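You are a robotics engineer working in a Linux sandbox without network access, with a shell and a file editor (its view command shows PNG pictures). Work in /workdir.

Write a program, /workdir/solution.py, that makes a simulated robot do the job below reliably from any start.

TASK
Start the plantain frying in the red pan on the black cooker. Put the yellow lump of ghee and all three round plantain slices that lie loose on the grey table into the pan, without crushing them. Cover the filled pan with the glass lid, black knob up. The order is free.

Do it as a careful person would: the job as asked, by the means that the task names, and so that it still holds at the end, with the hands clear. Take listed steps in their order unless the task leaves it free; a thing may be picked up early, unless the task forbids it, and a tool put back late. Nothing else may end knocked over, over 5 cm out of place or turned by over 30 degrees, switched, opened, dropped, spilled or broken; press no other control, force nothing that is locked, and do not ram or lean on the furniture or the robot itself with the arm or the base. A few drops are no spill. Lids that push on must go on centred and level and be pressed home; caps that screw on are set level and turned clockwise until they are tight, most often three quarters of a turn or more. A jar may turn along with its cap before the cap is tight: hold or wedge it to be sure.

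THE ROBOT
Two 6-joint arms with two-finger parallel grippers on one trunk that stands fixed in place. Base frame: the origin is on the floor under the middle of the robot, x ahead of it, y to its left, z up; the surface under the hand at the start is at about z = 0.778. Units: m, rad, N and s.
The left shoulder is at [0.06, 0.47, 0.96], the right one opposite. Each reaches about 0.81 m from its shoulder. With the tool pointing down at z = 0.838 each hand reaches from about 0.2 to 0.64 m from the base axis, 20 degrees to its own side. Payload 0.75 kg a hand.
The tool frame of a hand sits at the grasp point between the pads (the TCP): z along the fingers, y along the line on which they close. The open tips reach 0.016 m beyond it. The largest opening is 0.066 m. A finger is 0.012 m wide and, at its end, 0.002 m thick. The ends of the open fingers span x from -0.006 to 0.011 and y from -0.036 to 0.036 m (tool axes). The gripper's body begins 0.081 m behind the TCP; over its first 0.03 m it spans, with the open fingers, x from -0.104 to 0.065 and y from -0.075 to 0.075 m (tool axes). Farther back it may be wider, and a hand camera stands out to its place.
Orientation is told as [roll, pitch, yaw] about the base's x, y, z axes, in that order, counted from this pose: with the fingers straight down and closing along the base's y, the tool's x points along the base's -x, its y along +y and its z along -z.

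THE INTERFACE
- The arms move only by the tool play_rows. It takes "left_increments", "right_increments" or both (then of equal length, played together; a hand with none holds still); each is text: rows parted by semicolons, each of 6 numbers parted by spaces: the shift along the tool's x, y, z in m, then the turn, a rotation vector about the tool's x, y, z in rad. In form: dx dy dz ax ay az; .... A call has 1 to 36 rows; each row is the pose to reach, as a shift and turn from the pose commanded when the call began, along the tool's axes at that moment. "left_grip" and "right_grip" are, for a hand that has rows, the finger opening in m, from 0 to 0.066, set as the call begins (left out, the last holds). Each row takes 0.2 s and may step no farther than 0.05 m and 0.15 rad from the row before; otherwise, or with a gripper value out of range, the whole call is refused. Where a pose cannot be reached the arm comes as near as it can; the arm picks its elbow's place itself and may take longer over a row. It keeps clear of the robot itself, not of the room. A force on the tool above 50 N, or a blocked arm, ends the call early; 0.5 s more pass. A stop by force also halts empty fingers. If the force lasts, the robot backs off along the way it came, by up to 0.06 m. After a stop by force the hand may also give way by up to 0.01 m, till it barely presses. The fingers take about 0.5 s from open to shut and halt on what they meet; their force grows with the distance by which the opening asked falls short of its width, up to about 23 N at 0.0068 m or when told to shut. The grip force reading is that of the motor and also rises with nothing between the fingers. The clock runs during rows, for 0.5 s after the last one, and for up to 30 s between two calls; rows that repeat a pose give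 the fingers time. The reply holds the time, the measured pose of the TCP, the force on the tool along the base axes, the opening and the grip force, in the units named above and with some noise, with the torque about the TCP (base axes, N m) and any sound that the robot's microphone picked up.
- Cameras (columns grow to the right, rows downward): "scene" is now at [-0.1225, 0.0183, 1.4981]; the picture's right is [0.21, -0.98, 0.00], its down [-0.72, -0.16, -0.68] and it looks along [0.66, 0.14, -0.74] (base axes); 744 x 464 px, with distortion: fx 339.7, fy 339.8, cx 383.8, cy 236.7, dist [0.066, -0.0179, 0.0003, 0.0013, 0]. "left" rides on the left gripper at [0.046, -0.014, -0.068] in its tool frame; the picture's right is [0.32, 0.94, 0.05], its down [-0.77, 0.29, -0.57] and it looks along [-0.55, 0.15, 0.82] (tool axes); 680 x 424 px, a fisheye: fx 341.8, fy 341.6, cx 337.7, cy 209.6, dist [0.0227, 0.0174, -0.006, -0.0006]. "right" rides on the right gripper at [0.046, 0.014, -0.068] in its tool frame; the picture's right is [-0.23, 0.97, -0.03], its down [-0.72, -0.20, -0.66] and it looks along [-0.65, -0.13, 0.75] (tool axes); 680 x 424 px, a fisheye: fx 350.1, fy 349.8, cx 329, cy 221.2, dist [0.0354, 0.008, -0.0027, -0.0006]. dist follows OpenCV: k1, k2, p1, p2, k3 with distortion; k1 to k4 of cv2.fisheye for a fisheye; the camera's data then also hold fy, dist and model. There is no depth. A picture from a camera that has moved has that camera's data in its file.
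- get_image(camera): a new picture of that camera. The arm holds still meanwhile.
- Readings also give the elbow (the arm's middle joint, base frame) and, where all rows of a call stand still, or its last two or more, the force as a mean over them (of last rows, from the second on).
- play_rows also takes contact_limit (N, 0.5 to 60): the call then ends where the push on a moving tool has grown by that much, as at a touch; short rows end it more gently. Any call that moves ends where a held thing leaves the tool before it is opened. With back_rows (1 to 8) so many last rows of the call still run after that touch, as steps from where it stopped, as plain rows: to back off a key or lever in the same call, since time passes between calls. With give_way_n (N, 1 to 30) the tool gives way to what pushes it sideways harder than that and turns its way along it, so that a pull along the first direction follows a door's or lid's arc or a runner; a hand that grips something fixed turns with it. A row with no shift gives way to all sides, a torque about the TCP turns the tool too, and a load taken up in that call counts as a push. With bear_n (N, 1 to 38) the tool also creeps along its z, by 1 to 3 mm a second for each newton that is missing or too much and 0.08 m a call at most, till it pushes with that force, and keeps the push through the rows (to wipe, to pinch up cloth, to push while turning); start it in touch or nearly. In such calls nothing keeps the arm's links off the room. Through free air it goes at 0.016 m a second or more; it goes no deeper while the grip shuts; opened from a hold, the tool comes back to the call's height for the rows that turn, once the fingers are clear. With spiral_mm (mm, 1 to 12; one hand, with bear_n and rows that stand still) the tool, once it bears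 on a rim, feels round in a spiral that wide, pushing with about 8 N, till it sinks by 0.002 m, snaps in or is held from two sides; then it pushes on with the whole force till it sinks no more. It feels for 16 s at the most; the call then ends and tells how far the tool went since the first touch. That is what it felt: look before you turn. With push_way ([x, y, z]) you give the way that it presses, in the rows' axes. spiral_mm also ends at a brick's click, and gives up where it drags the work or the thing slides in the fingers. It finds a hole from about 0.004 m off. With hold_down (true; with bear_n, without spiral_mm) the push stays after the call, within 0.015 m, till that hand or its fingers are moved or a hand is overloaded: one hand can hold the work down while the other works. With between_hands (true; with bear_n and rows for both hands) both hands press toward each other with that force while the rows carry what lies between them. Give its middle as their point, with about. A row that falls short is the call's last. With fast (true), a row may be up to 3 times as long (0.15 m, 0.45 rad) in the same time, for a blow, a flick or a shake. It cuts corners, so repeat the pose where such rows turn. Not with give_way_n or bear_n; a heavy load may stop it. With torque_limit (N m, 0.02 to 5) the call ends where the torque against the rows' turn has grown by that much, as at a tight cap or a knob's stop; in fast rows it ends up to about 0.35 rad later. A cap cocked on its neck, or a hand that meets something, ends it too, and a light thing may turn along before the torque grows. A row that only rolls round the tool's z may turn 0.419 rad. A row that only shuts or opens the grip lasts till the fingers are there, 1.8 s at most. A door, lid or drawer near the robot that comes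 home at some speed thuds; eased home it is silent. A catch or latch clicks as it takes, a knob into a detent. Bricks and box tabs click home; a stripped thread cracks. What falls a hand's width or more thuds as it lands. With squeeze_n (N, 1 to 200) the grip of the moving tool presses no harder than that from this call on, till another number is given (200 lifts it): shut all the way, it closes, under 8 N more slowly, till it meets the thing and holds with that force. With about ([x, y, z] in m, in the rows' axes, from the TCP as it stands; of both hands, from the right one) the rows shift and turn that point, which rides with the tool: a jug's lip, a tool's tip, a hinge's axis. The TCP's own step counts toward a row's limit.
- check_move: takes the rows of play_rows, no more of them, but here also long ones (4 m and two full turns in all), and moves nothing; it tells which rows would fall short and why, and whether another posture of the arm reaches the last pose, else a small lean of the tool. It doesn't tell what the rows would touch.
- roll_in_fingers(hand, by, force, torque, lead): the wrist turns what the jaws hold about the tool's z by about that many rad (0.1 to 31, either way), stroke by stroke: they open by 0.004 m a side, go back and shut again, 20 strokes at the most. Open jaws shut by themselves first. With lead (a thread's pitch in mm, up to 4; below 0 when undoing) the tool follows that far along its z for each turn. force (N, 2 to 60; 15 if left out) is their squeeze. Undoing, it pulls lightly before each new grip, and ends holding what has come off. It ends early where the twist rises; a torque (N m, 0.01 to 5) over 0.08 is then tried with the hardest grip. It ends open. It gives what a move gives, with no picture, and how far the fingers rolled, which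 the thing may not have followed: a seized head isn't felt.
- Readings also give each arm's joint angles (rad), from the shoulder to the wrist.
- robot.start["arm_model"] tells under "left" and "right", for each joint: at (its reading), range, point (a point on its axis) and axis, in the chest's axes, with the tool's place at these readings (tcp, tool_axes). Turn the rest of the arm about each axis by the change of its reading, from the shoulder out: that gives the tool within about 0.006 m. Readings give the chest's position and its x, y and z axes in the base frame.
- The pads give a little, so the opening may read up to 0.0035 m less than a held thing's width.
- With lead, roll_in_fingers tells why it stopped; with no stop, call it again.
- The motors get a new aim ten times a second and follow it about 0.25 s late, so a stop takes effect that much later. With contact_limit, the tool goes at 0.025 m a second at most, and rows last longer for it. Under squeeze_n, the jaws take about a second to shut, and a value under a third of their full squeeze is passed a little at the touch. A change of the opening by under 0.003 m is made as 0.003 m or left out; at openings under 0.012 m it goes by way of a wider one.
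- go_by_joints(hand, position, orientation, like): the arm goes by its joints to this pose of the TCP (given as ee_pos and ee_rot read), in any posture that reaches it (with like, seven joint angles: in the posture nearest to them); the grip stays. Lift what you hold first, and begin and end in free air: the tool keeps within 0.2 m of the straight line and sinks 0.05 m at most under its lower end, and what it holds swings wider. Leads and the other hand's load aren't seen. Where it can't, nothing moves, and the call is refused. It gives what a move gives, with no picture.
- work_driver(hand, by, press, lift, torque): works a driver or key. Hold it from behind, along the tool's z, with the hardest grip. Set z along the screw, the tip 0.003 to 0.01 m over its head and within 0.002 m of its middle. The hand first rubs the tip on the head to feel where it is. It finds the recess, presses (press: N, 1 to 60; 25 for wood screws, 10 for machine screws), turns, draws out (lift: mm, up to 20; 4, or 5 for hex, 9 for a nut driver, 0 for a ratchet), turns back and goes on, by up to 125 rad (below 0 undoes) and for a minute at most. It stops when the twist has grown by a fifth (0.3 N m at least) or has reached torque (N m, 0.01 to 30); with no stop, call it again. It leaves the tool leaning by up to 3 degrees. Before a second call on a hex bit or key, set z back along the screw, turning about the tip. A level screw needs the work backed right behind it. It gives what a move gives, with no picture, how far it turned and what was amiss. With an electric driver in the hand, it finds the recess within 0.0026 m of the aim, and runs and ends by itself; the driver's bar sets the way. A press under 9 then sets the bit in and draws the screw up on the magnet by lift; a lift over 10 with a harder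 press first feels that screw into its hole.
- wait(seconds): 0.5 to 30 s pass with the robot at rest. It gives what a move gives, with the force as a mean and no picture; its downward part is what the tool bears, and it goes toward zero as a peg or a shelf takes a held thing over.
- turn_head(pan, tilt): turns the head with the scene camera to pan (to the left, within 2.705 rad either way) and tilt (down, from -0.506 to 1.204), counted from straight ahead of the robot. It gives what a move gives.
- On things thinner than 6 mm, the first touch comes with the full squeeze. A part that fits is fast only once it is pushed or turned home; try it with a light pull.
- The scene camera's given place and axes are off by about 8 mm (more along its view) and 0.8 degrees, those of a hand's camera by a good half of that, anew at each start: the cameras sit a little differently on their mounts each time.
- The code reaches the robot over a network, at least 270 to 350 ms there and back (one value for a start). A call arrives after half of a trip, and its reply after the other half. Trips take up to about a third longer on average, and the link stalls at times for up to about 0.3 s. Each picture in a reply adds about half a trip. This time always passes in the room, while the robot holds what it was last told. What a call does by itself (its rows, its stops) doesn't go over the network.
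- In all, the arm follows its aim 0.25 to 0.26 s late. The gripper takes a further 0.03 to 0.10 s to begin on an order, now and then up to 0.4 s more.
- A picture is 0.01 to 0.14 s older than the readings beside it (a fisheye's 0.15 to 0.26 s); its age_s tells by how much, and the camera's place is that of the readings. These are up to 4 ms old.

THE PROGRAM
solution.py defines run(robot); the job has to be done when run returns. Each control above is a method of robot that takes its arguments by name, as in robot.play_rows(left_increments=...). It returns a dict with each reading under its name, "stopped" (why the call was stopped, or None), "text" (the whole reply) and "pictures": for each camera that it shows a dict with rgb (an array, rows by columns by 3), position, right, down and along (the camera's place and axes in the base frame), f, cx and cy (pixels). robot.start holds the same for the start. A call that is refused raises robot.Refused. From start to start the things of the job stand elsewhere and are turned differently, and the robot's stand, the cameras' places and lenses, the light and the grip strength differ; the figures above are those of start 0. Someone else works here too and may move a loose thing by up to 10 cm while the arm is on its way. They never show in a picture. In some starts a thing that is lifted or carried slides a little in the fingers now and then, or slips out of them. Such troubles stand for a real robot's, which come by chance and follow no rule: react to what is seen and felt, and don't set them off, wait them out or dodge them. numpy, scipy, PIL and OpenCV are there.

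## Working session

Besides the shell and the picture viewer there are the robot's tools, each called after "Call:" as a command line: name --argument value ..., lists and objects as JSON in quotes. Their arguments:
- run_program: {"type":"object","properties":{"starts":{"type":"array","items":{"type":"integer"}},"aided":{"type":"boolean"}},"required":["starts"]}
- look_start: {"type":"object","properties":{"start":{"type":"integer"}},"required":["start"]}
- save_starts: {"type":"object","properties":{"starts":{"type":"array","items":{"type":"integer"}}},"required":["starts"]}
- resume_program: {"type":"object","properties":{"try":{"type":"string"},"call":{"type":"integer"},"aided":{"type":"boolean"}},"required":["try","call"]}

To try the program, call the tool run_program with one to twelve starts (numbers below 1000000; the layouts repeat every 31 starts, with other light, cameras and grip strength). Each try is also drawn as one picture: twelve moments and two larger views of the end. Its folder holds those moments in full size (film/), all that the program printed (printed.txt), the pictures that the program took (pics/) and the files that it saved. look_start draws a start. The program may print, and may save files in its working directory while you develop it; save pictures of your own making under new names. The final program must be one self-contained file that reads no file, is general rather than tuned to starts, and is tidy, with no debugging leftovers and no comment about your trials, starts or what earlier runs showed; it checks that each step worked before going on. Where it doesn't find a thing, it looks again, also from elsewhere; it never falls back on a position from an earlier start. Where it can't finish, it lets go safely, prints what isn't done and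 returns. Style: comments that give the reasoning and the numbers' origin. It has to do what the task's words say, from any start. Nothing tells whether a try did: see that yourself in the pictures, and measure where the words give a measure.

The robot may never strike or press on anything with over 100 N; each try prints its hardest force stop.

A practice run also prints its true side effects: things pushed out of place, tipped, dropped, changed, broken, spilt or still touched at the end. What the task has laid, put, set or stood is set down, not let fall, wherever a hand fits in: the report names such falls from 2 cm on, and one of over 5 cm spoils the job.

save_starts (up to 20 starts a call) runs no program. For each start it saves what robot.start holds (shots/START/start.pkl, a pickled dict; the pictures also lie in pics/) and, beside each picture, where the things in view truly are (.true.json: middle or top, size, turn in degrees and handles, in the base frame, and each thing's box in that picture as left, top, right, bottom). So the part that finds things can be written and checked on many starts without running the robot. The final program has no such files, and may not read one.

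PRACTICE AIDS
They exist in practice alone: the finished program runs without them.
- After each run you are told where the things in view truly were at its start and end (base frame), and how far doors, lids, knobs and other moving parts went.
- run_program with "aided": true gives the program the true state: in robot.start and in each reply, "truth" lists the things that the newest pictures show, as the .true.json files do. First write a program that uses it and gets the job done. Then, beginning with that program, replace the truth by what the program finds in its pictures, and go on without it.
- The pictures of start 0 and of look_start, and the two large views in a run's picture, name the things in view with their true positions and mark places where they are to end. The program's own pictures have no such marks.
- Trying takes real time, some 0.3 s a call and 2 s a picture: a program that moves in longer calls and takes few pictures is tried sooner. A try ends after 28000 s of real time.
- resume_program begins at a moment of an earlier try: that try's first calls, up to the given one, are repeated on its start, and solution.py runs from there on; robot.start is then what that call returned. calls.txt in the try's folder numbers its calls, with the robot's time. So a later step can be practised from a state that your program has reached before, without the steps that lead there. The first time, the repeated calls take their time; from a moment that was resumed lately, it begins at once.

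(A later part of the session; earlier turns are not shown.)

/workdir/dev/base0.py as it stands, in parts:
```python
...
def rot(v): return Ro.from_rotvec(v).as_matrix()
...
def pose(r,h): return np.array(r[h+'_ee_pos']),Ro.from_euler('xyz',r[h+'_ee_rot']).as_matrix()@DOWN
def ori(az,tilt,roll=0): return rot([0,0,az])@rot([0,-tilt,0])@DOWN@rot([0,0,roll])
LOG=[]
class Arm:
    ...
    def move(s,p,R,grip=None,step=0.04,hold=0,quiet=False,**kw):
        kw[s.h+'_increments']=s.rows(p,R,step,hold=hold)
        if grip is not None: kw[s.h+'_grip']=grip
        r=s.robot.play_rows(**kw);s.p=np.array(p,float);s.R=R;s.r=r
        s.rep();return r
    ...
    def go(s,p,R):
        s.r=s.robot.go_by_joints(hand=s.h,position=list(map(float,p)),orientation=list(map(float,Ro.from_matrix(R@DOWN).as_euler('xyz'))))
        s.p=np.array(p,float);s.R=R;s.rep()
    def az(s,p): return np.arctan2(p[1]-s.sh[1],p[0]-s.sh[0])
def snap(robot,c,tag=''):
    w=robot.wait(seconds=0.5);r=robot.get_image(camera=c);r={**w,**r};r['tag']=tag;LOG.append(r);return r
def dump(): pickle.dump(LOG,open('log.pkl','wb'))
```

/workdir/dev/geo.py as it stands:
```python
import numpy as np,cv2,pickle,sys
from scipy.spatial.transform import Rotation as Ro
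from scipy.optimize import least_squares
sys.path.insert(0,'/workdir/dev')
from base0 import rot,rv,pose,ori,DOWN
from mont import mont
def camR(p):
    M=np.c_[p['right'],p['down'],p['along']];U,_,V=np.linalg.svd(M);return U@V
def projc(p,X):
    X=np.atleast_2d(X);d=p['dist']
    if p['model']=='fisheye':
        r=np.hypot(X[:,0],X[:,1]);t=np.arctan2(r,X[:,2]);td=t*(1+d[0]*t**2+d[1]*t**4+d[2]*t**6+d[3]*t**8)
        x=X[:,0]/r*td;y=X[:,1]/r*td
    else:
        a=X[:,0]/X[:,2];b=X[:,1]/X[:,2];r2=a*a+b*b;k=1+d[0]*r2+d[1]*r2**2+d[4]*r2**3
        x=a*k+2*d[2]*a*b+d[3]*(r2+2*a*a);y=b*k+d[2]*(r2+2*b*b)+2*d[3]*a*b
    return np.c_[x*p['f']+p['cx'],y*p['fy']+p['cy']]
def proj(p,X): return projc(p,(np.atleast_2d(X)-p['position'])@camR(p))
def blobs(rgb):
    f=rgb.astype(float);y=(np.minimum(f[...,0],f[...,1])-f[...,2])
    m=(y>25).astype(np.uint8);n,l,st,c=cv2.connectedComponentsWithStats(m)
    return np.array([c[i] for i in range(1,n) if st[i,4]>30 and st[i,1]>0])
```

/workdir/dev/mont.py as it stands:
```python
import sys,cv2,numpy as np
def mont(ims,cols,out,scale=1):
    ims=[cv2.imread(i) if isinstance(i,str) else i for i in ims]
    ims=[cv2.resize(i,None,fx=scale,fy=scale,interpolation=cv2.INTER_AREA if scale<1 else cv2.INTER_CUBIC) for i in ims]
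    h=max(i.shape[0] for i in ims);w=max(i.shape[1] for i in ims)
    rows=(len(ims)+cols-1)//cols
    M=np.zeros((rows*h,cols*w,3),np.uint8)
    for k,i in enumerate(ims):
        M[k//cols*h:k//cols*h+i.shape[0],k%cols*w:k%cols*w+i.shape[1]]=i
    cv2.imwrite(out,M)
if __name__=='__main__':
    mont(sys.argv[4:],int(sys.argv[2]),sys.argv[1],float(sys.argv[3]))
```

View /workdir/dev/m1.png

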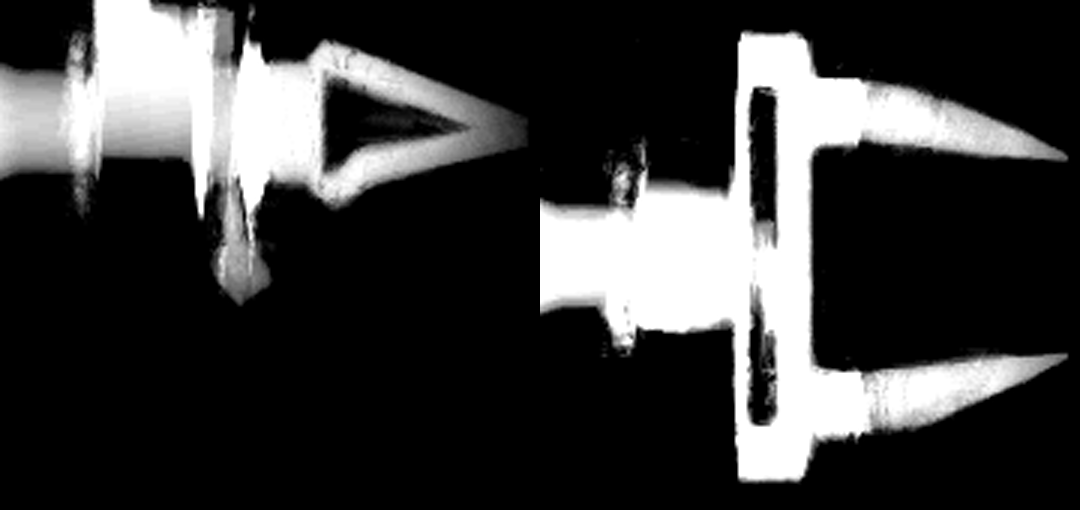

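```bash
cd /workdir; cat > dev/truth.py <<'E'
import json,numpy as np
def truth(s):
    T={}
    for c in ['scene','right','left']:
        for t in json.load(open(f'/workdir/shots/{s}/pics/000_{c}.true.json'))['things']:
            T[(t['name'],tuple(t['centre']))]=t
    o={'slices':[]}
    for (n,c),t in sorted(T.items()):
        if n=='plantain slice': o['slices'].append(t)
        else: o[n]=t
    return o
E
cat > dev/a4.py <<'E'
from geo import *
from truth import truth
def hand(w):
    P=[]
    for z,x,t in [(-.014,.015,.016),(-.026,.019,.02),(-.038,.023,.024),(-.048,.028,.025),(-.06,.021,.026)]:
        for sy in(-1,1):
            for sx in (-1,1):
                for y in (w/2+t*.1,w/2+t): P.append([sx*x,sy*y,z,0])
    for y in np.linspace(-.075,.075,11):
        for x in(-.021,.021):
            for z in(-.07,-.094): P.append([x,y,z,0])
    P.append([.056,.015,-.077,.012]);P.append([.038,.01,-.08,.006])
    return np.array(P)
def reach(W):
    d=W-[.06,-.47,.96];r=np.hypot(d[...,0],d[...,1]);e=np.radians(8.8)
    return .3-np.hypot(r-.3059*np.cos(e),d[...,2]-.3059*np.sin(e))
G=np.array([(a,t,r) for a in range(-10,91,2) for t in range(0,60,1) for r in (0,)]);RR=np.array([ori(*np.radians(g)) for g in G])
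for s in range(31):
    T=truth(s);c=T['induction cooker'];z0=c['foot_top_z'][0];Rc=rot([0,0,np.radians(c['yaw'])])
    print(s,end=' ')
    for it,w,h in [(T['ghee lump'],.066,.001),(T['ghee lump'],.06,.005),(T['ghee lump'],0,.007),(T['slices'][2],.055,.001)]:
        tip=np.array([*it['centre'][:2],z0+h]);H=hand(w)
        p=tip-RR@[.005,0,.016]
        if it['name'][0]=='p': p[:,:2]-=.003*np.c_[np.cos(np.radians(G[:,0])),np.sin(np.radians(G[:,0]))]
        ok=reach(p-RR@[.003,0,.1997])>0.002
        X=np.einsum('nij,kj->nki',RR,H[:,:3])+p[:,None]
        q=abs((X-c['centre'])@Rc)-np.array(c['size'])/2
        d=np.linalg.norm(q.clip(0),axis=2)+q.max(2).clip(None,0)-H[:,3]
        d=np.minimum(d,(X[...,2]-z0-H[:,3])+(H[:,3]==0)).min(1)
        d[~ok]=-1;i=d.argmax()
        print('r %.3f az %d best'%(np.hypot(tip[0]-.06,tip[1]+.47),np.degrees(np.arctan2(tip[1]+.47,tip[0]-.06))),G[i][:2],'%4d'%(1000*d[i]),end=' | ')
    print()
E
python3 dev/a4.py | sed -E 's/\| r [0-9.]+ az [0-9]+ best/|/1; s/\| r [0-9.]+ az [0-9]+ best/|/1'
```

```text
0 r 0.619 az 25 best [-4  8]   14 | [-4  8]   18 | [90 32]   33 | r 0.654 az 19 best [30 17]   50 | 
1 r 0.637 az 25 best [88 29]   10 | [88 29]   14 | [90 35]   32 | r 0.675 az 20 best [30 23]   43 | 
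2 r 0.658 az 31 best [88 39]   10 | [88 38]   14 | [88 40]   29 | r 0.692 az 26 best [32 27]   40 | 
3 r 0.710 az 30 best [66 53]    2 | [68 54]    6 | [66 49]   17 | r 0.734 az 25 best [38 44]   18 | 
4 r 0.656 az 26 best [84 43]   10 | [84 44]   13 | [84 43]   27 | r 0.694 az 21 best [30 28]   41 | 
5 r 0.635 az 24 best [88 30]   11 | [88 29]   15 | [90 35]   32 | r 0.673 az 19 best [30 22]   45 | 
6 r 0.683 az 24 best [72 50]    4 | [72 53]    7 | [72 48]   19 | r 0.719 az 19 best [20 36]   28 | 
7 r 0.619 az 26 best [-2  8]   14 | [-4  8]   18 | [90 31]   33 | r 0.652 az 20 best [68 25]   51 | 
8 r 0.694 az 28 best [70 52]    5 | [72 51]   10 | [70 47]   21 | r 0.723 az 23 best [16 38]   27 | 
9 r 0.660 az 29 best [84 39]   10 | [84 41]   13 | [84 42]   28 | r 0.696 az 24 best [30 29]   38 | 
10 r 0.635 az 31 best [90 24]   10 | [90 28]   14 | [90 37]   31 | r 0.669 az 25 best [32 21]   45 | 
11 r 0.658 az 25 best [80 36]   11 | [82 40]   14 | [82 40]   29 | r 0.690 az 20 best [24 27]   40 | 
12 r 0.659 az 26 best [82 43]    7 | [84 46]   10 | [82 44]   24 | r 0.698 az 21 best [30 30]   37 | 
13 r 0.663 az 23 best [78 49]    4 | [80 51]    7 | [78 47]   19 | r 0.706 az 18 best [28 32]   33 | 
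14 r 0.723 az 25 best [34 39]  -11 | [34 39]   -9 | [42 41]    1 | r 0.765 az 21 best [-10   0] -1000 | 
15 r 0.595 az 24 best [-10   1]   25 | [-10   1]   28 | [78  0]   33 | r 0.633 az 18 best [76 21]   57 | 
16 r 0.717 az 33 best [68 59]   -8 | [68 59]   -6 | [48 38]    4 | r 0.753 az 29 best [26 52]    4 | 
17 r 0.667 az 30 best [82 45]    7 | [84 49]   10 | [82 45]   24 | r 0.703 az 25 best [30 31]   35 | 
18 r 0.676 az 22 best [74 51]    6 | [74 53]    8 | [74 46]   21 | r 0.713 az 18 best [22 34]   33 | 
19 r 0.825 az 26 best [-10   0] -1000 | [-10   0] -1000 | [-10   0] -1000 | r 0.866 az 22 best [-10   0] -1000 | 
20 r 0.605 az 17 best [-10   4]   20 | [-10   4]   24 | [90 31]   34 | r 0.647 az 12 best [28 15]   54 | 
21 r 0.702 az 26 best [68 54]    2 | [68 54]    5 | [66 49]   16 | r 0.733 az 21 best [16 41]   21 | 
22 r 0.643 az 17 best [78 37]    9 | [80 38]   12 | [80 40]   29 | r 0.684 az 12 best [24 26]   41 | 
23 r 0.673 az 24 best [76 54]    2 | [76 55]    3 | [76 49]   16 | r 0.716 az 20 best [28 36]   28 | 
24 r 0.614 az 23 best [22  6]   16 | [4 6]   20 | [90 33]   33 | r 0.651 az 18 best [30 16]   51 | 
25 r 0.630 az 23 best [90 48]   13 | [90 48]   16 | [90 30]   34 | r 0.664 az 18 best [26 19]   49 | 
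26 r 0.659 az 27 best [84 44]    9 | [84 46]   12 | [84 44]   26 | r 0.698 az 22 best [30 29]   39 | 
27 r 0.627 az 19 best [88 48]   11 | [90 36]   16 | [90 35]   32 | r 0.667 az 14 best [30 21]   46 | 
28 r 0.686 az 25 best [74 55]   -1 | [74 57]    0 | [54 30]   13 | r 0.727 az 21 best [26 39]   24 | 
29 r 0.614 az 24 best [22  6]   17 | [18  6]   20 | [90 34]   32 | r 0.650 az 19 best [30 16]   52 | 
30 r 0.653 az 22 best [82 47]    8 | [84 47]   12 | [82 45]   24 | r 0.696 az 18 best [32 29]   39 | 
```

```bash
cd /workdir; python3 - <<'E'
s=open('dev/a4.py').read()
s=s[:s.index('G=np.array')]+'''
G=np.array([(a,t,r) for a in range(-10,91,4) for t in range(0,60,2) for r in range(-90,91,10)]);RR=np.array([ori(*np.radians(g)) for g in G])
for s in [0,1,2,4,13,23,6,28,8,21,3,16,14]:
    T=truth(s);c=T['induction cooker'];z0=c['foot_top_z'][0];Rc=rot([0,0,np.radians(c['yaw'])])
    print(s,end=' ')
    for it,w,h,slope,off,amax in [(T['ghee lump'],.06,.004,.12,.006,50),(T['ghee lump'],.06,.004,.12,0.003,90),(T['ghee lump'],0,.016,1,0,50),(T['ghee lump'],0,.016,1,0,90),(T['slices'][2],0,.009,1,-.012,90)]:
        tip=np.array([*it['centre'][:2],z0+h]);H=hand(w)
        p=tip-RR@[.005,0,.016]
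        p[:,:2]+=off*np.c_[np.cos(np.radians(G[:,0])),np.sin(np.radians(G[:,0]))]
        ok=(reach(p-RR@[.003,0,.1997])>0.002)&(abs(RR[:,2,1])<slope)&(G[:,0]<=amax)
        X=np.einsum('nij,kj->nki',RR,H[:,:3])+p[:,None]
        q=abs((X-c['centre'])@Rc)-np.array(c['size'])/2
        d=np.linalg.norm(q.clip(0),axis=2)+q.max(2).clip(None,0)-H[:,3]
        d=np.minimum(d,(X[...,2]-z0-H[:,3])+(H[:,2]>-.04)).min(1)
        d[~ok]=-1;i=d.argmax()
        print(G[i],'%4d'%(1000*d[i]),end=' | ')
    print()
'''
open('dev/a5.py','w').write(s)
E
python3 dev/a5.py
```

```text
0 [14 10 40]   22 | [26  8 50]   24 | [46  8 60]   35 | [82 14 90]   40 | [ 42  12 -90]   66 | 
1 [ 6 14 20]   12 | [90 34  0]   13 | [50 14 60]   31 | [90 40  0]   38 | [ 42  18 -90]   62 | 
2 [14 20 20]    4 | [90 48  0]   13 | [50 20 60]   26 | [90 44  0]   35 | [38 24 90]   57 | 
4 [ 6 20 20]    4 | [82 50  0]   10 | [46 18 60]   28 | [ 86  34 -90]   34 | [ 42  24 -90]   57 | 
13 [ 2 22 10]    0 | [ 78  42 -10]    5 | [42 20 50]   23 | [74 36 90]   28 | [ 38  28 -90]   49 | 
23 [50 30 10]   -1 | [ 74  42 -10]    1 | [50 26 60]   21 | [70 40 90]   24 | [18 30 70]   42 | 
6 [46 30 10]   -1 | [70 54  0]    2 | [50 30 70]   22 | [ 70  44 -10]   25 | [22 32 90]   42 | 
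28 [50 32 10]   -1 | [ 70  42 -10]    0 | [50 30 60]   18 | [70 44 90]   21 | [30 34 90]   38 | 
8 [42 32 10]    0 | [ 66  42 -10]    6 | [46 30 70]   22 | [ 70  38 -90]   27 | [34 36 20]   42 | 
21 [38 34 10]   -1 | [66 50  0]    1 | [50 34 80]   20 | [58 40 90]   24 | [34 40 20]   37 | 
3 [34 38 10]   -3 | [66 56  0]    1 | [50 36 80]   20 | [ 66  46 -10]   24 | [38 40 30]   37 | 
16 [46 42 10]   -6 | [66 54  0]   -6 | [50 38 70]   12 | [ 70  54 -10]   15 | [38 48 20]   27 | 
14 [38 42  0]  -10 | [34 40  0]  -10 | [46 42 70]    9 | [54 48 80]   10 | [30 54 20]   16 | 
```

```bash
cd /workdir; cat dev/base0.py > solution.py; cat >> solution.py <<'E'
def th(r,n): return [t for t in r['truth'] if t['name']==n][0]
def run(robot):
  try:
    L=Arm(robot,'left');A=Arm(robot,'right')
    r=L.move([0.35,0.40,1.15],ori(-0.2,0.3))
    g=th(robot.start,'ghee lump');c=np.array([*g['centre'][:2],g['top_z']])
    A.go([0.45,-0.30,1.1],ori(0.4,0.1))
    robot.turn_head(pan=0.0,tilt=0.85)
    R=ori(0.8,0.38,1.0);tip=R@[0.003,0,0.016]
    A.move(c-tip+[0,0,0.07],R,grip=0);snap(robot,'right','v')
    A.move(c-tip+[0,0,0.03],R);A.move(c-tip+[0,0,0.02],R);snap(robot,'right','v')
    z=pose(A.r,'right')[0][2]
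    for i in range(15):
        A.move(A.p-[0,0,.002],R);z1=pose(A.r,'right')[0][2]
        if z-z1<.0004: break
        z=z1
    print(th(snap(robot,'right','v'),'ghee lump'))
    for k in range(3):
        W=rot([0,0,-0.022]);A.move(A.sh+W@(A.p-A.sh),W@A.R,step=0.004)
        print(th(snap(robot,'right','v'),'ghee lump')['centre'])
    A.move(A.p+[0,0,.1],A.R)
    print(th(snap(robot,'right','v'),'ghee lump'))
    # does the camera cube collide?
    c=np.array([c[0]+0.0,-0.42,c[2]-.016]);R=ori(A.az(c),1.15);tip=R@[0.008,0,0.016]
    A.move(c-tip+[0,0,0.1],R)
    for z in [0.05,0.04,.03,.025,.02,.015,.01,.005]: A.move(c-tip+[0,0,z],R)
    A.move(A.p+[0,0,.1],A.R)
  finally: dump()
E
```

```text
(no output)
```

Call:
run_program --starts '[0]' --aided true

```text
start 0: the program ran to its end; ended at 59 s after 49 calls; force stops 0; side effects: none; picture: runs/005_start0/film.png
truly, at the start (base frame, m): ghee lump middle [0.621, -0.208, 0.786]; red kadai pan middle [0.397, 0.009, 0.883], turned -179.0 degrees; plantain slice middle [0.618, -0.288, 0.783]; plantain slice middle [0.593, -0.358, 0.784]; plantain slice middle [0.676, -0.249, 0.783]; glass pan lid middle [0.409, 0.426, 0.808], turned -154.0 degrees; lock key middle [0.298, -0.19, 0.837], slid to -0.0 (shut 0.0, open 0.001); timer key middle [0.323, -0.192, 0.837], slid to -0.0 (shut 0.0, open 0.001); down key middle [0.346, -0.193, 0.837], slid to -0.0 (shut 0.0, open 0.001); induction cooker middle [0.405, -0.039, 0.808], turned -2.0 degrees; up key middle [0.46, -0.198, 0.837], slid to -0.0 (shut 0.0, open 0.001); menu key middle [0.484, -0.199, 0.837], slid to -0.0 (shut 0.0, open 0.001)
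truly, at the end (base frame, m): ghee lump middle [0.625, -0.247, 0.787]; red kadai pan middle [0.397, 0.009, 0.883], turned -179.0 degrees; plantain slice middle [0.616, -0.29, 0.783]; plantain slice middle [0.593, -0.358, 0.784]; plantain slice middle [0.676, -0.249, 0.783]; glass pan lid middle [0.409, 0.426, 0.808], turned -154.0 degrees; spoon rest middle [0.589, -0.49, 0.792], turned 152.0 degrees; cashew bowl middle [0.766, -0.415, 0.798], turned -130.0 degrees; cashew middle [0.779, -0.398, 0.785], turned 71.0 degrees; cashew middle [0.781, -0.427, 0.786], turned -18.0 degrees; lid middle [0.85, -0.269, 0.867], turned -76.0 degrees; ghee jar middle [0.85, -0.269, 0.824], turned -76.0 degrees; lid middle [0.919, -0.392, 0.847], turned -136.0 degrees; sugar jar middle [0.919, -0.392, 0.814], turned -136.0 degrees; spoon middle [0.748, -0.658, 0.787], turned 101.0 degrees; steel serving plate middle [0.596, -0.666, 0.79], turned -92.0 degrees
truly, parts that move: lock key slides from 0 (shut) to 1 (open) mm: -0 at the start, -0 to -0 on the way, -0 at the end; timer key slides from 0 (shut) to 1 (open) mm: -0 at the start, -0 to -0 on the way, -0 at the end; down key slides from 0 (shut) to 1 (open) mm: -0 at the start, -0 to -0 on the way, -0 at the end; up key slides from 0 (shut) to 1 (open) mm: -0 at the start, -0 to -0 on the way, -0 at the end; menu key slides from 0 (shut) to 1 (open) mm: -0 at the start, -0 to -0 on the way, -0 at the end
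 1.075, 0.213, 0.833, 0.471] None
[0.633, -0.222, 0.784]
40.4 right cmd [ 0.6355 -0.2504  0.7995] err [-0.0021  0.0073  0.0011] rerr [0.0062 0.001  0.0073] F [-4.1, 0.9, 8.4] w 0.0 17.9 q [0.326, 0.894, 0.0, 1.073, 0.209, 0.836, 0.471] None
[0.638, -0.234, 0.783]
43.7 right cmd [ 0.6355 -0.2504  0.8995] err [-0.0069 -0.0006 -0.037 ] rerr [-0.0216  0.0585  0.0044] F [-4.4, -1.5, -9.0] w 0.0 18.2 q [0.319, 0.826, 0.0, 0.974, 0.171, 1.063, 0.522] None
{'name': 'ghee lump', 'centre': [0.625, -0.247, 0.787], 'corners': [[0.648, -0.229, 0.789], [0.616, -0.222, 0.783], [0.599, -0.264, 0.795], [0.627, -0.274, 0.794]], 'top_z': 0.798}
47.6 right cmd [ 0.6097 -0.421   0.8918] err [ 0.0057  0.0581 -0.0226] rerr [ 0.112   0.3596 -0.0591] F [15.4, 6.8, -8.2] w 0.0 17.7 q [0.209, 0.478, 0.0, 1.784, -0.625, 0.096, 0.857] None
48.9 right cmd [ 0.6097 -0.421   0.8418] err [0.0023 0.0587 0.0216] rerr [ 0.1176  0.3429 -0.0591] F [8.4, 3.5, -4.2] w 0.0 18.7 q [0.215, 0.482, 0.0, 1.813, -1.117, 0.066, 1.356] None
50.1 right cmd [ 0.6097 -0.421   0.8318] err [0.0005 0.0595 0.0294] rerr [ 0.1228  0.3342 -0.062 ] F [4.1, 1.0, -2.2] w 0.0 18.2 q [0.216, 0.483, 0.0, 1.827, -1.529, 0.063, 1.775] None
51.3 right cmd [ 0.6097 -0.421   0.8218] err [-0.0028  0.0624  0.0353] rerr [ 0.1309  0.3262 -0.0607] F [1.0, -1.9, 1.5] w 0.0 18.1 q [0.223, 0.485, 0.0, 1.847, -1.984, 0.07, 2.241] None
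52.3 right cmd [ 0.6097 -0.421   0.8168] err [-0.0042  0.0642  0.0359] rerr [ 0.1256  0.3252 -0.0509] F [3.1, -1.6, 2.4] w 0.0 18.2 q [0.227, 0.494, 0.0, 1.854, -2.183, 0.075, 2.433] None
53.4 right cmd [ 0.6097 -0.421   0.8118] err [-0.0064  0.0647  0.0359] rerr [ 0.1254  0.3253 -0.0499] F [3.0, -2.6, 2.8] w 0.0 18.2 q [0.229, 0.501, 0.0, 1.864, -2.34, 0.087, 2.59] None
54.5 right cmd [ 0.6097 -0.421   0.8068] err [-0.0078  0.0651  0.0357] rerr [ 0.1232  0.3235 -0.0504] F [3.9, -1.8, 4.5] w 0.0 17.5 q [0.23, 0.51, 0.0, 1.869, -2.443, 0.099, 2.693] None
55.6 right cmd [ 0.6097 -0.421   0.8018] err [-0.0091  0.066   0.0356] rerr [ 0.1243  0.3253 -0.0516] F [4.7, -2.0, 5.0] w 0.0 17.7 q [0.234, 0.52, 0.0, 1.876, -2.51, 0.113, 2.763] None
56.6 right cmd [ 0.6097 -0.421   0.7968] err [-0.0108  0.066   0.0368] rerr [ 0.1229  0.3255 -0.0513] F [4.5, -1.2, 5.6] w 0.0 18.0 q [0.234, 0.525, 0.0, 1.883, -2.566, 0.124, 2.82] None
58.8 right cmd [ 0.6097 -0.421   0.8968] err [0.0143 0.0547 0.0033] rerr [ 0.1054  0.3657 -0.0482] F [-1.9, -0.3, -8.7] w 0.0 18.0 q [0.195, 0.438, 0.0, 1.721, -0.213, 0.188, 0.422] None
```

```bash
cd /workdir; d=$(ls -d runs/* | tail -1); echo $d; head -n -10 $d/printed.txt | cut -c1-230 | sed 's/right cmd//; s/rerr \[[^]]*\]//'; python3 - <<E
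import sys;sys.path.insert(0,'dev')
from geo import *
L=pickle.load(open('$d/log.pkl','rb'))
mont([r['pictures']['right']['rgb'][:260,100:550,::-1] for r in L if r['tag']=='v'][:8],4,'dev/m2.png',.8)
E
```

```text
runs/005_start0
2.3 left cmd [0.35 0.4  1.15] err [ 0.001   0.     -0.0035]  F [9.3, -2.8, 8.6] w 0.066 0.0 q [0.236, -0.351, 0.0, 1.665, 0.0, 1.543, 0.035] None
4.2  [ 0.45 -0.3   1.1 ] err [ 0.0033  0.0038 -0.016 ]  F [20.2, 9.7, 10.2] w 0.066 0.0 q [0.417, 0.213, 0.0, 1.213, -0.002, 1.658, 0.019] None
8.1  [ 0.6197 -0.2129  0.8795] err [-0.006  -0.001  -0.0098]  F [-22.0, -8.9, 0.1] w 0.0 18.0 q [0.384, 0.794, 0.0, 1.016, 0.176, 1.019, 0.51] None
11.2  [ 0.6197 -0.2129  0.8395] err [-0.0009  0.0009 -0.004 ]  F [4.6, 1.9, 5.5] w 0.0 17.8 q [0.384, 0.845, 0.0, 1.04, 0.188, 0.925, 0.497] None
12.3  [ 0.6197 -0.2129  0.8295] err [-0.0012  0.0009 -0.004 ]  F [6.4, 2.9, 5.8] w 0.0 18.6 q [0.384, 0.857, 0.0, 1.054, 0.192, 0.901, 0.49] None
15.1  [ 0.6197 -0.2129  0.8275] err [-0.0008  0.0011 -0.0038]  F [5.8, 2.6, 5.3] w 0.0 18.7 q [0.384, 0.859, 0.0, 1.054, 0.192, 0.895, 0.489] None
16.2  [ 0.6197 -0.2129  0.8255] err [-0.0013  0.0007 -0.0043]  F [6.2, 2.9, 5.9] w 0.0 18.0 q [0.384, 0.862, 0.0, 1.059, 0.194, 0.89, 0.485] None
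17.2  [ 0.6197 -0.2129  0.8235] err [-0.0015  0.0002 -0.0041]  F [5.8, 3.2, 6.3] w 0.0 18.2 q [0.384, 0.864, 0.0, 1.063, 0.195, 0.885, 0.483] None
18.3  [ 0.6197 -0.2129  0.8215] err [-0.0014  0.0001 -0.0052]  F [5.9, 2.8, 5.6] w 0.0 18.4 q [0.384, 0.869, 0.0, 1.063, 0.195, 0.88, 0.483] None
19.3  [ 0.6197 -0.2129  0.8195] err [-0.0016  0.0001 -0.0054]  F [5.7, 2.4, 5.5] w 0.0 18.2 q [0.384, 0.871, 0.0, 1.066, 0.195, 0.874, 0.482] None
20.4  [ 0.6197 -0.2129  0.8175] err [-0.0014  0.0002 -0.0044]  F [5.6, 1.8, 5.9] w 0.0 18.2 q [0.384, 0.873, 0.0, 1.066, 0.195, 0.873, 0.482] None
21.4  [ 0.6197 -0.2129  0.8155] err [-0.0011  0.0003 -0.0037]  F [3.3, 1.9, 5.8] w 0.0 18.0 q [0.384, 0.876, 0.0, 1.066, 0.197, 0.869, 0.482] None
22.5  [ 0.6197 -0.2129  0.8135] err [-0.0007  0.0006 -0.0031]  F [3.9, 1.5, 6.5] w 0.0 18.2 q [0.384, 0.878, 0.0, 1.066, 0.197, 0.864, 0.482] None
23.6  [ 0.6197 -0.2129  0.8115] err [-0.0008  0.0005 -0.003 ]  F [8.8, 3.3, 5.8] w 0.0 18.3 q [0.384, 0.88, 0.0, 1.07, 0.199, 0.859, 0.48] None
24.7  [ 0.6197 -0.2129  0.8095] err [-0.0007  0.0003 -0.0016]  F [5.5, 3.0, 7.1] w 0.0 18.4 q [0.384, 0.88, 0.0, 1.072, 0.201, 0.855, 0.478] None
25.7  [ 0.6197 -0.2129  0.8075] err [-0.001   0.0008 -0.001 ]  F [-8.3, -2.3, 7.8] w 0.0 18.1 q [0.384, 0.883, 0.0, 1.072, 0.201, 0.853, 0.478] None
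26.7  [ 0.6197 -0.2129  0.8055] err [-0.0003  0.001   0.0001]  F [4.8, 3.0, 8.7] w 0.0 18.4 q [0.384, 0.885, 0.0, 1.072, 0.202, 0.846, 0.476] None
27.8  [ 0.6197 -0.2129  0.8035] err [0.0002 0.001  0.0012]  F [6.3, 2.3, 8.9] w 0.0 18.4 q [0.384, 0.885, 0.0, 1.073, 0.204, 0.841, 0.476] None
28.8  [ 0.6197 -0.2129  0.8015] err [0.0003 0.0012 0.0024]  F [5.1, 2.1, 8.9] w 0.0 18.1 q [0.384, 0.887, 0.0, 1.073, 0.206, 0.838, 0.473] None
29.8  [ 0.6197 -0.2129  0.7995] err [0.0008 0.0015 0.0034]  F [2.1, 1.1, 9.9] w 0.0 18.2 q [0.384, 0.888, 0.0, 1.073, 0.206, 0.834, 0.473] None
{'name': 'ghee lump', 'centre': [0.625, -0.208, 0.784], 'corners': [[0.642, -0.19, 0.789], [0.61, -0.187, 0.785], [0.608, -0.23, 0.786], [0.636, -0.23, 0.787]], 'top_z': 0.793}
33.3  [ 0.6252 -0.2253  0.7995] err [-0.0032  0.0073  0.0021]  F [-16.0, -3.1, 7.7] w 0.0 18.3 q [0.372, 0.89, 0.0, 1.075, 0.209, 0.838, 0.473] None
[0.627, -0.213, 0.784]
36.8  [ 0.6305 -0.2378  0.7995] err [-0.0024  0.0081  0.0016]  F [-14.6, -2.4, 7.8] w 0.0 18.7 q [0.349, 0.892, 0.0, 1.075, 0.213, 0.833, 0.471] None
[0.633, -0.222, 0.784]
40.4  [ 0.6355 -0.2504  0.7995] err [-0.0021  0.0073  0.0011]  F [-4.1, 0.9, 8.4] w 0.0 17.9 q [0.326, 0.894, 0.0, 1.073, 0.209, 0.836, 0.471] None
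[0.638, -0.234, 0.783]
43.7  [ 0.6355 -0.2504  0.8995] err [-0.0069 -0.0006 -0.037 ]  F [-4.4, -1.5, -9.0] w 0.0 18.2 q [0.319, 0.826, 0.0, 0.974, 0.171, 1.063, 0.522] None
{'name': 'ghee lump', 'centre': [0.625, -0.247, 0.787], 'corners': [[0.648, -0.229, 0.789], [0.616, -0.222, 0.783], [0.599, -0.264, 0.795], [0.627, -0.274, 0.794]], 'top_z': 0.798}
```

View /workdir/dev/m2.png

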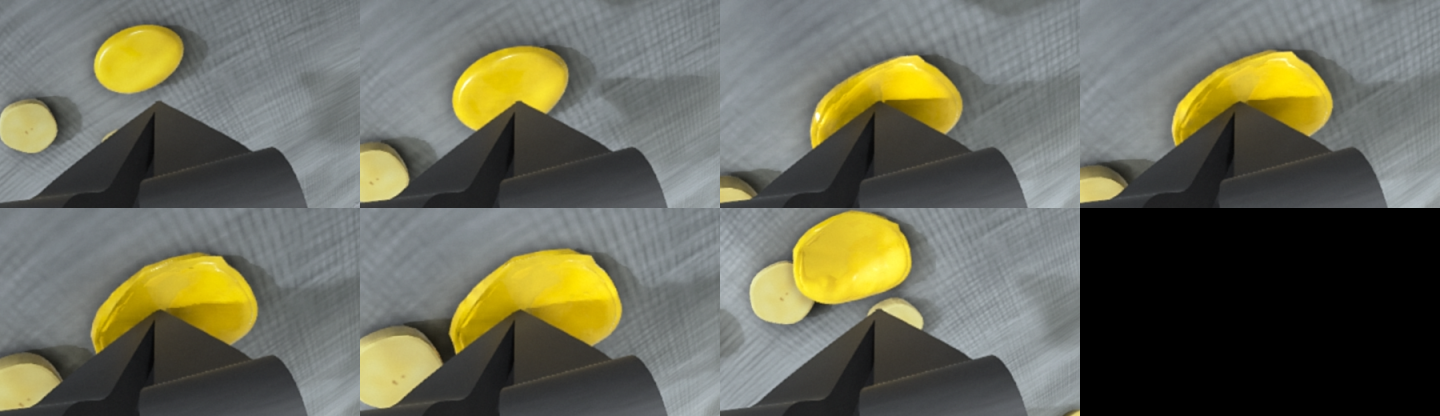

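```bash
cd /workdir; cat dev/base0.py > solution.py; cat >> solution.py <<'E'
def th(r,n,c=None):
    T=[t for t in r['truth'] if t['name']==n]
    return T[0] if c is None else min(T,key=lambda t:np.linalg.norm(np.array(t['centre'])-c))
def dims(t):
    c=np.array(t['corners']);return t['centre'],round(float(np.linalg.norm(c[0]-c[2])),4),round(float(np.linalg.norm(c[1]-c[3])),4),t['top_z']
def run(robot):
  try:
    Arm.rep=lambda s:None
    L=Arm(robot,'left');A=Arm(robot,'right')
    A.go([0.45,-0.30,1.1],ori(0.4,0.1))
    for name,forces in [('ghee lump',[1,1.5,2,3,5,8,200]),('plantain slice',[1,2,4,8,200])]:
      g=th(robot.start,name);z0=th(robot.start,'induction cooker')['foot_top_z'][0]
      R=ori(0.0,0.05);tip=R@[0.003,0,0.016]
      for f in forces:
        c=np.array([*g['centre'][:2],z0])
        A.move(c-tip+[0,0,0.1],R,grip=0.066);A.move(c-tip+[0,0,0.03],R);A.move(c-tip+[0,0,0.012],R)
        r=A.move(A.p,R,grip=0,squeeze_n=f);w=r['right_gripper_width'],r['right_grasp_force']
        r=A.move(A.p+[0,0,.06],R,step=.02);s=snap(robot,'right','v');print(name,f,w,r['right_gripper_width'],r['right_grasp_force'],'held',dims(th(s,name,c)),end=' ')
        A.move(A.p-[0,0,.06],R,step=.02);A.move(A.p,R,grip=.066);A.move(A.p+[0,0,.06],R)
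        g=th(snap(robot,'right','v'),name,c);print('after',dims(g))
  finally: dump()
E
```

```text
(no output)
```

Call:
run_program --starts '[15]' --aided true

```text
start 15: the program ran to its end; ended at 210 s after 145 calls; force stops 0; side effects: none; picture: runs/006_start15/film.png
truly, at the start (base frame, m): ghee lump middle [0.603, -0.226, 0.782]; red kadai pan middle [0.381, -0.052, 0.879], turned -118.0 degrees; plantain slice middle [0.602, -0.306, 0.778]; plantain slice middle [0.578, -0.377, 0.78]; plantain slice middle [0.659, -0.266, 0.779]; glass pan lid middle [0.462, 0.326, 0.804], turned -17.0 degrees; timer key middle [0.305, -0.216, 0.832], slid to -0.0 (shut 0.0, open 0.001); lock key middle [0.28, -0.215, 0.832], slid to -0.0 (shut 0.0, open 0.001); down key middle [0.328, -0.216, 0.832], slid to -0.0 (shut 0.0, open 0.001); up key middle [0.442, -0.219, 0.832], slid to -0.0 (shut 0.0, open 0.001); induction cooker middle [0.384, -0.062, 0.803], turned -1.0 degrees; menu key middle [0.466, -0.219, 0.832], slid to -0.0 (shut 0.0, open 0.001); power key middle [0.491, -0.22, 0.832], slid to -0.0 (shut 0.0, open 0.001); induction cooker cord middle [0.333, 0.403, 0.8]
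truly, at the end (base frame, m): ghee lump middle [0.604, -0.251, 0.782]; red kadai pan middle [0.381, -0.052, 0.879], turned -118.0 degrees; plantain slice middle [0.611, -0.287, 0.779]; plantain slice middle [0.578, -0.377, 0.78]; plantain slice middle [0.66, -0.267, 0.779]; glass pan lid middle [0.462, 0.326, 0.804], turned -17.0 degrees; power key middle [0.491, -0.22, 0.832], slid to -0.0 (shut 0.0, open 0.001); menu key middle [0.466, -0.219, 0.832], slid to -0.0 (shut 0.0, open 0.001); spoon rest middle [0.589, -0.502, 0.787], turned 172.0 degrees; up key middle [0.442, -0.219, 0.832], slid to -0.0 (shut 0.0, open 0.001); cashew bowl middle [0.791, -0.411, 0.794], turned -97.0 degrees; ghee jar middle [0.881, -0.322, 0.821], turned -136.0 degrees; lid middle [0.881, -0.322, 0.865], turned -136.0 degrees; down key middle [0.328, -0.216, 0.832], slid to -0.0 (shut 0.0, open 0.001); timer key middle [0.305, -0.216, 0.832], slid to -0.0 (shut 0.0, open 0.001); coconut bowl middle [0.843, -0.53, 0.794], turned -107.0 degrees
truly, parts that move: timer key slides from 0 (shut) to 1 (open) mm: -0 at the start, -0 to -0 on the way, -0 at the end; lock key slides from 0 (shut) to 1 (open) mm: -0 at the start, -0 to -0 on the way, -0 at the end; down key slides from 0 (shut) to 1 (open) mm: -0 at the start, -0 to -0 on the way, -0 at the end; up key slides from 0 (shut) to 1 (open) mm: -0 at the start, -0 to -0 on the way, -0 at the end; menu key slides from 0 (shut) to 1 (open) mm: -0 at the start, -0 to -0 on the way, -0 at the end; power key slides from 0 (shut) to 1 (open) mm: -0 at the start, -0 to -0 on the way, -0 at the end
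ghee lump 1 (0.0416, 1.2) 0.0353 0.3 held ([0.599, -0.233, 0.821], 0.0411, 0.0462, 0.829) after ([0.602, -0.232, 0.782], 0.0417, 0.0462, 0.791)
ghee lump 1.5 (0.0272, 1.3) 0.0234 1.1 held ([0.6, -0.239, 0.819], 0.048, 0.0445, 0.829) after ([0.605, -0.238, 0.783], 0.0445, 0.047, 0.794)
ghee lump 2 (0.022, 1.7) 0.0219 1.4 held ([0.601, -0.244, 0.821], 0.0492, 0.0494, 0.833) after ([0.604, -0.242, 0.785], 0.0485, 0.0491, 0.795)
ghee lump 3 (0.0163, 2.5) 0.0133 3.4 held ([0.601, -0.248, 0.823], 0.0546, 0.0525, 0.837) after ([0.606, -0.245, 0.787], 0.0556, 0.0518, 0.8)
ghee lump 5 (0.0118, 3.6) 0.0061 15.7 held ([0.602, -0.251, 0.825], 0.0643, 0.0669, 0.843) after ([0.604, -0.244, 0.782], 0.0681, 0.0612, 0.792)
ghee lump 8 (0.0148, 5.9) 0.0116 4.7 held ([0.598, -0.252, 0.815], 0.0836, 0.0872, 0.828) after ([0.604, -0.248, 0.781], 0.0817, 0.0795, 0.792)
ghee lump 200 (0.0042, 29.7) 0.0038 29.9 held ([0.597, -0.255, 0.811], 0.0873, 0.0921, 0.823) after ([0.604, -0.251, 0.782], 0.0897, 0.0861, 0.793)
plantain slice 1 (0.0338, 1.4) 0.0336 1.1 held ([0.599, -0.31, 0.809], 0.0362, 0.0383, 0.816) after ([0.606, -0.309, 0.778], 0.0363, 0.0395, 0.783)
plantain slice 2 (0.0334, 2.2) 0.0333 1.7 held ([0.598, -0.312, 0.81], 0.0355, 0.0379, 0.815) after ([0.606, -0.311, 0.778], 0.0366, 0.0391, 0.783)
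plantain slice 4 (0.0319, 3.1) 0.0272 3.4 held ([0.6, -0.314, 0.808], 0.0357, 0.0379, 0.816) after ([0.609, -0.312, 0.779], 0.0365, 0.0384, 0.784)
plantain slice 8 (0.0277, 5.2) 0.0262 4.5 held ([0.606, -0.315, 0.815], 0.0383, 0.0366, 0.821) after ([0.613, -0.313, 0.779], 0.0372, 0.0379, 0.785)
plantain slice 200 (0.0034, 4.9) 0.0 23.7 held ([0.61, -0.311, 0.779], 0.0399, 0.036, 0.786) after ([0.611, -0.287, 0.779], 0.0415, 0.037, 0.786)
```

```bash
cd /workdir; d=$(ls -d runs/* | tail -1); echo $d; python3 - <<E
import sys;sys.path.insert(0,'dev')
from geo import *
L=pickle.load(open('$d/log.pkl','rb'))
mont([r['pictures']['right']['rgb'][:260,170:470,::-1] for r in L if r['tag']=='v'],6,'dev/m2.png',.8)
E
```

```text
runs/006_start15
```

View /workdir/dev/m2.png

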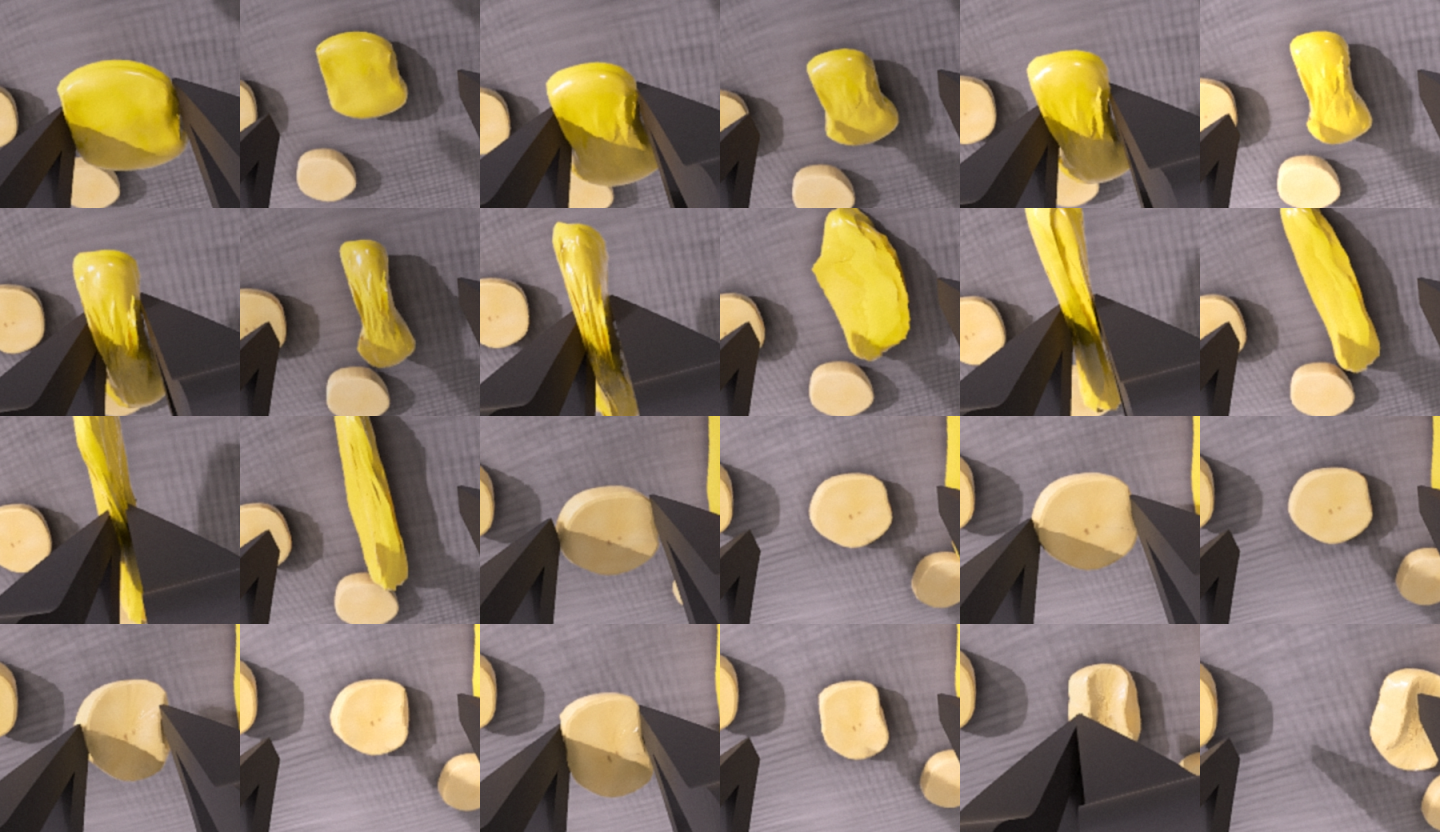

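```bash
cd /workdir
cat dev/base0.py > solution.py; cat >> solution.py <<'E'
def reach(A,p,R):
    d=p-R@[.003,0,.1997]-A.sh;r=np.hypot(d[0],d[1]);e=np.radians(8.8)
    if np.arctan2(d[2],r)>e+.15: return .595-np.linalg.norm(d)
    return .3-np.hypot(r-.3059*np.cos(e),d[2]-.3059*np.sin(e))
def view(A,X,dist,daz,tilt,roll=0,off=0.35):
    for t in np.arange(tilt,1.2,.03):
        R=ori(A.az(X)+daz,t,roll);p=X-R@(np.array([.05,0,-.068])+dist*np.array([-np.sin(off),0,np.cos(off)]))
        if reach(A,p,R)>.008: break
    p[2]=max(p[2],.875)
    A.move(p+[0,0,.04],R);A.move(p,R);snap(A.robot,A.h,'v')
def run(robot):
  try:
    Arm.rep=lambda s:None
    L=Arm(robot,'left');A=Arm(robot,'right');LOG.append(dict(robot.start,tag='start'))
    L.move([0.30,0.50,1.2],ori(0.1,0.1));A.move([0.33,-0.47,1.2],ori(0.0,0.1))
    robot.turn_head(pan=0.0,tilt=0.8);r=snap(robot,'scene','over');T=r['truth']+robot.start['truth']
    F=np.mean([t['centre'] for t in T if t['name'] in('ghee lump','plantain slice')],0)
    P=np.mean([t['centre'] for t in T if t['name']=='red kadai pan'],0)+[0,0,.035]
    K=np.mean([t['centre'] for t in T if t['name']=='glass pan lid'],0)+[0,0,.02]
    view(A,F,.42,0,0);view(A,F,.25,-.3,0.1,-.3);view(A,F,.25,.9,0.5);view(A,F,.19,0,0.4)
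    A.move(A.p+[-.05,0,.2],A.R)
    view(A,P,.27,0,0,off=.45);view(A,P,.2,0,0.3,off=.45)
    A.move([0.33,-0.47,1.2],ori(0.0,0.1))
    view(L,K,.34,0,0);view(L,K,.22,-.5,.2);view(L,K,.14,0,.65,off=.4)
    L.move(L.p+[0,0,.22],L.R)
    view(L,P,.3,0,.3)
  finally: dump()
E
```

```text
(no output)
```

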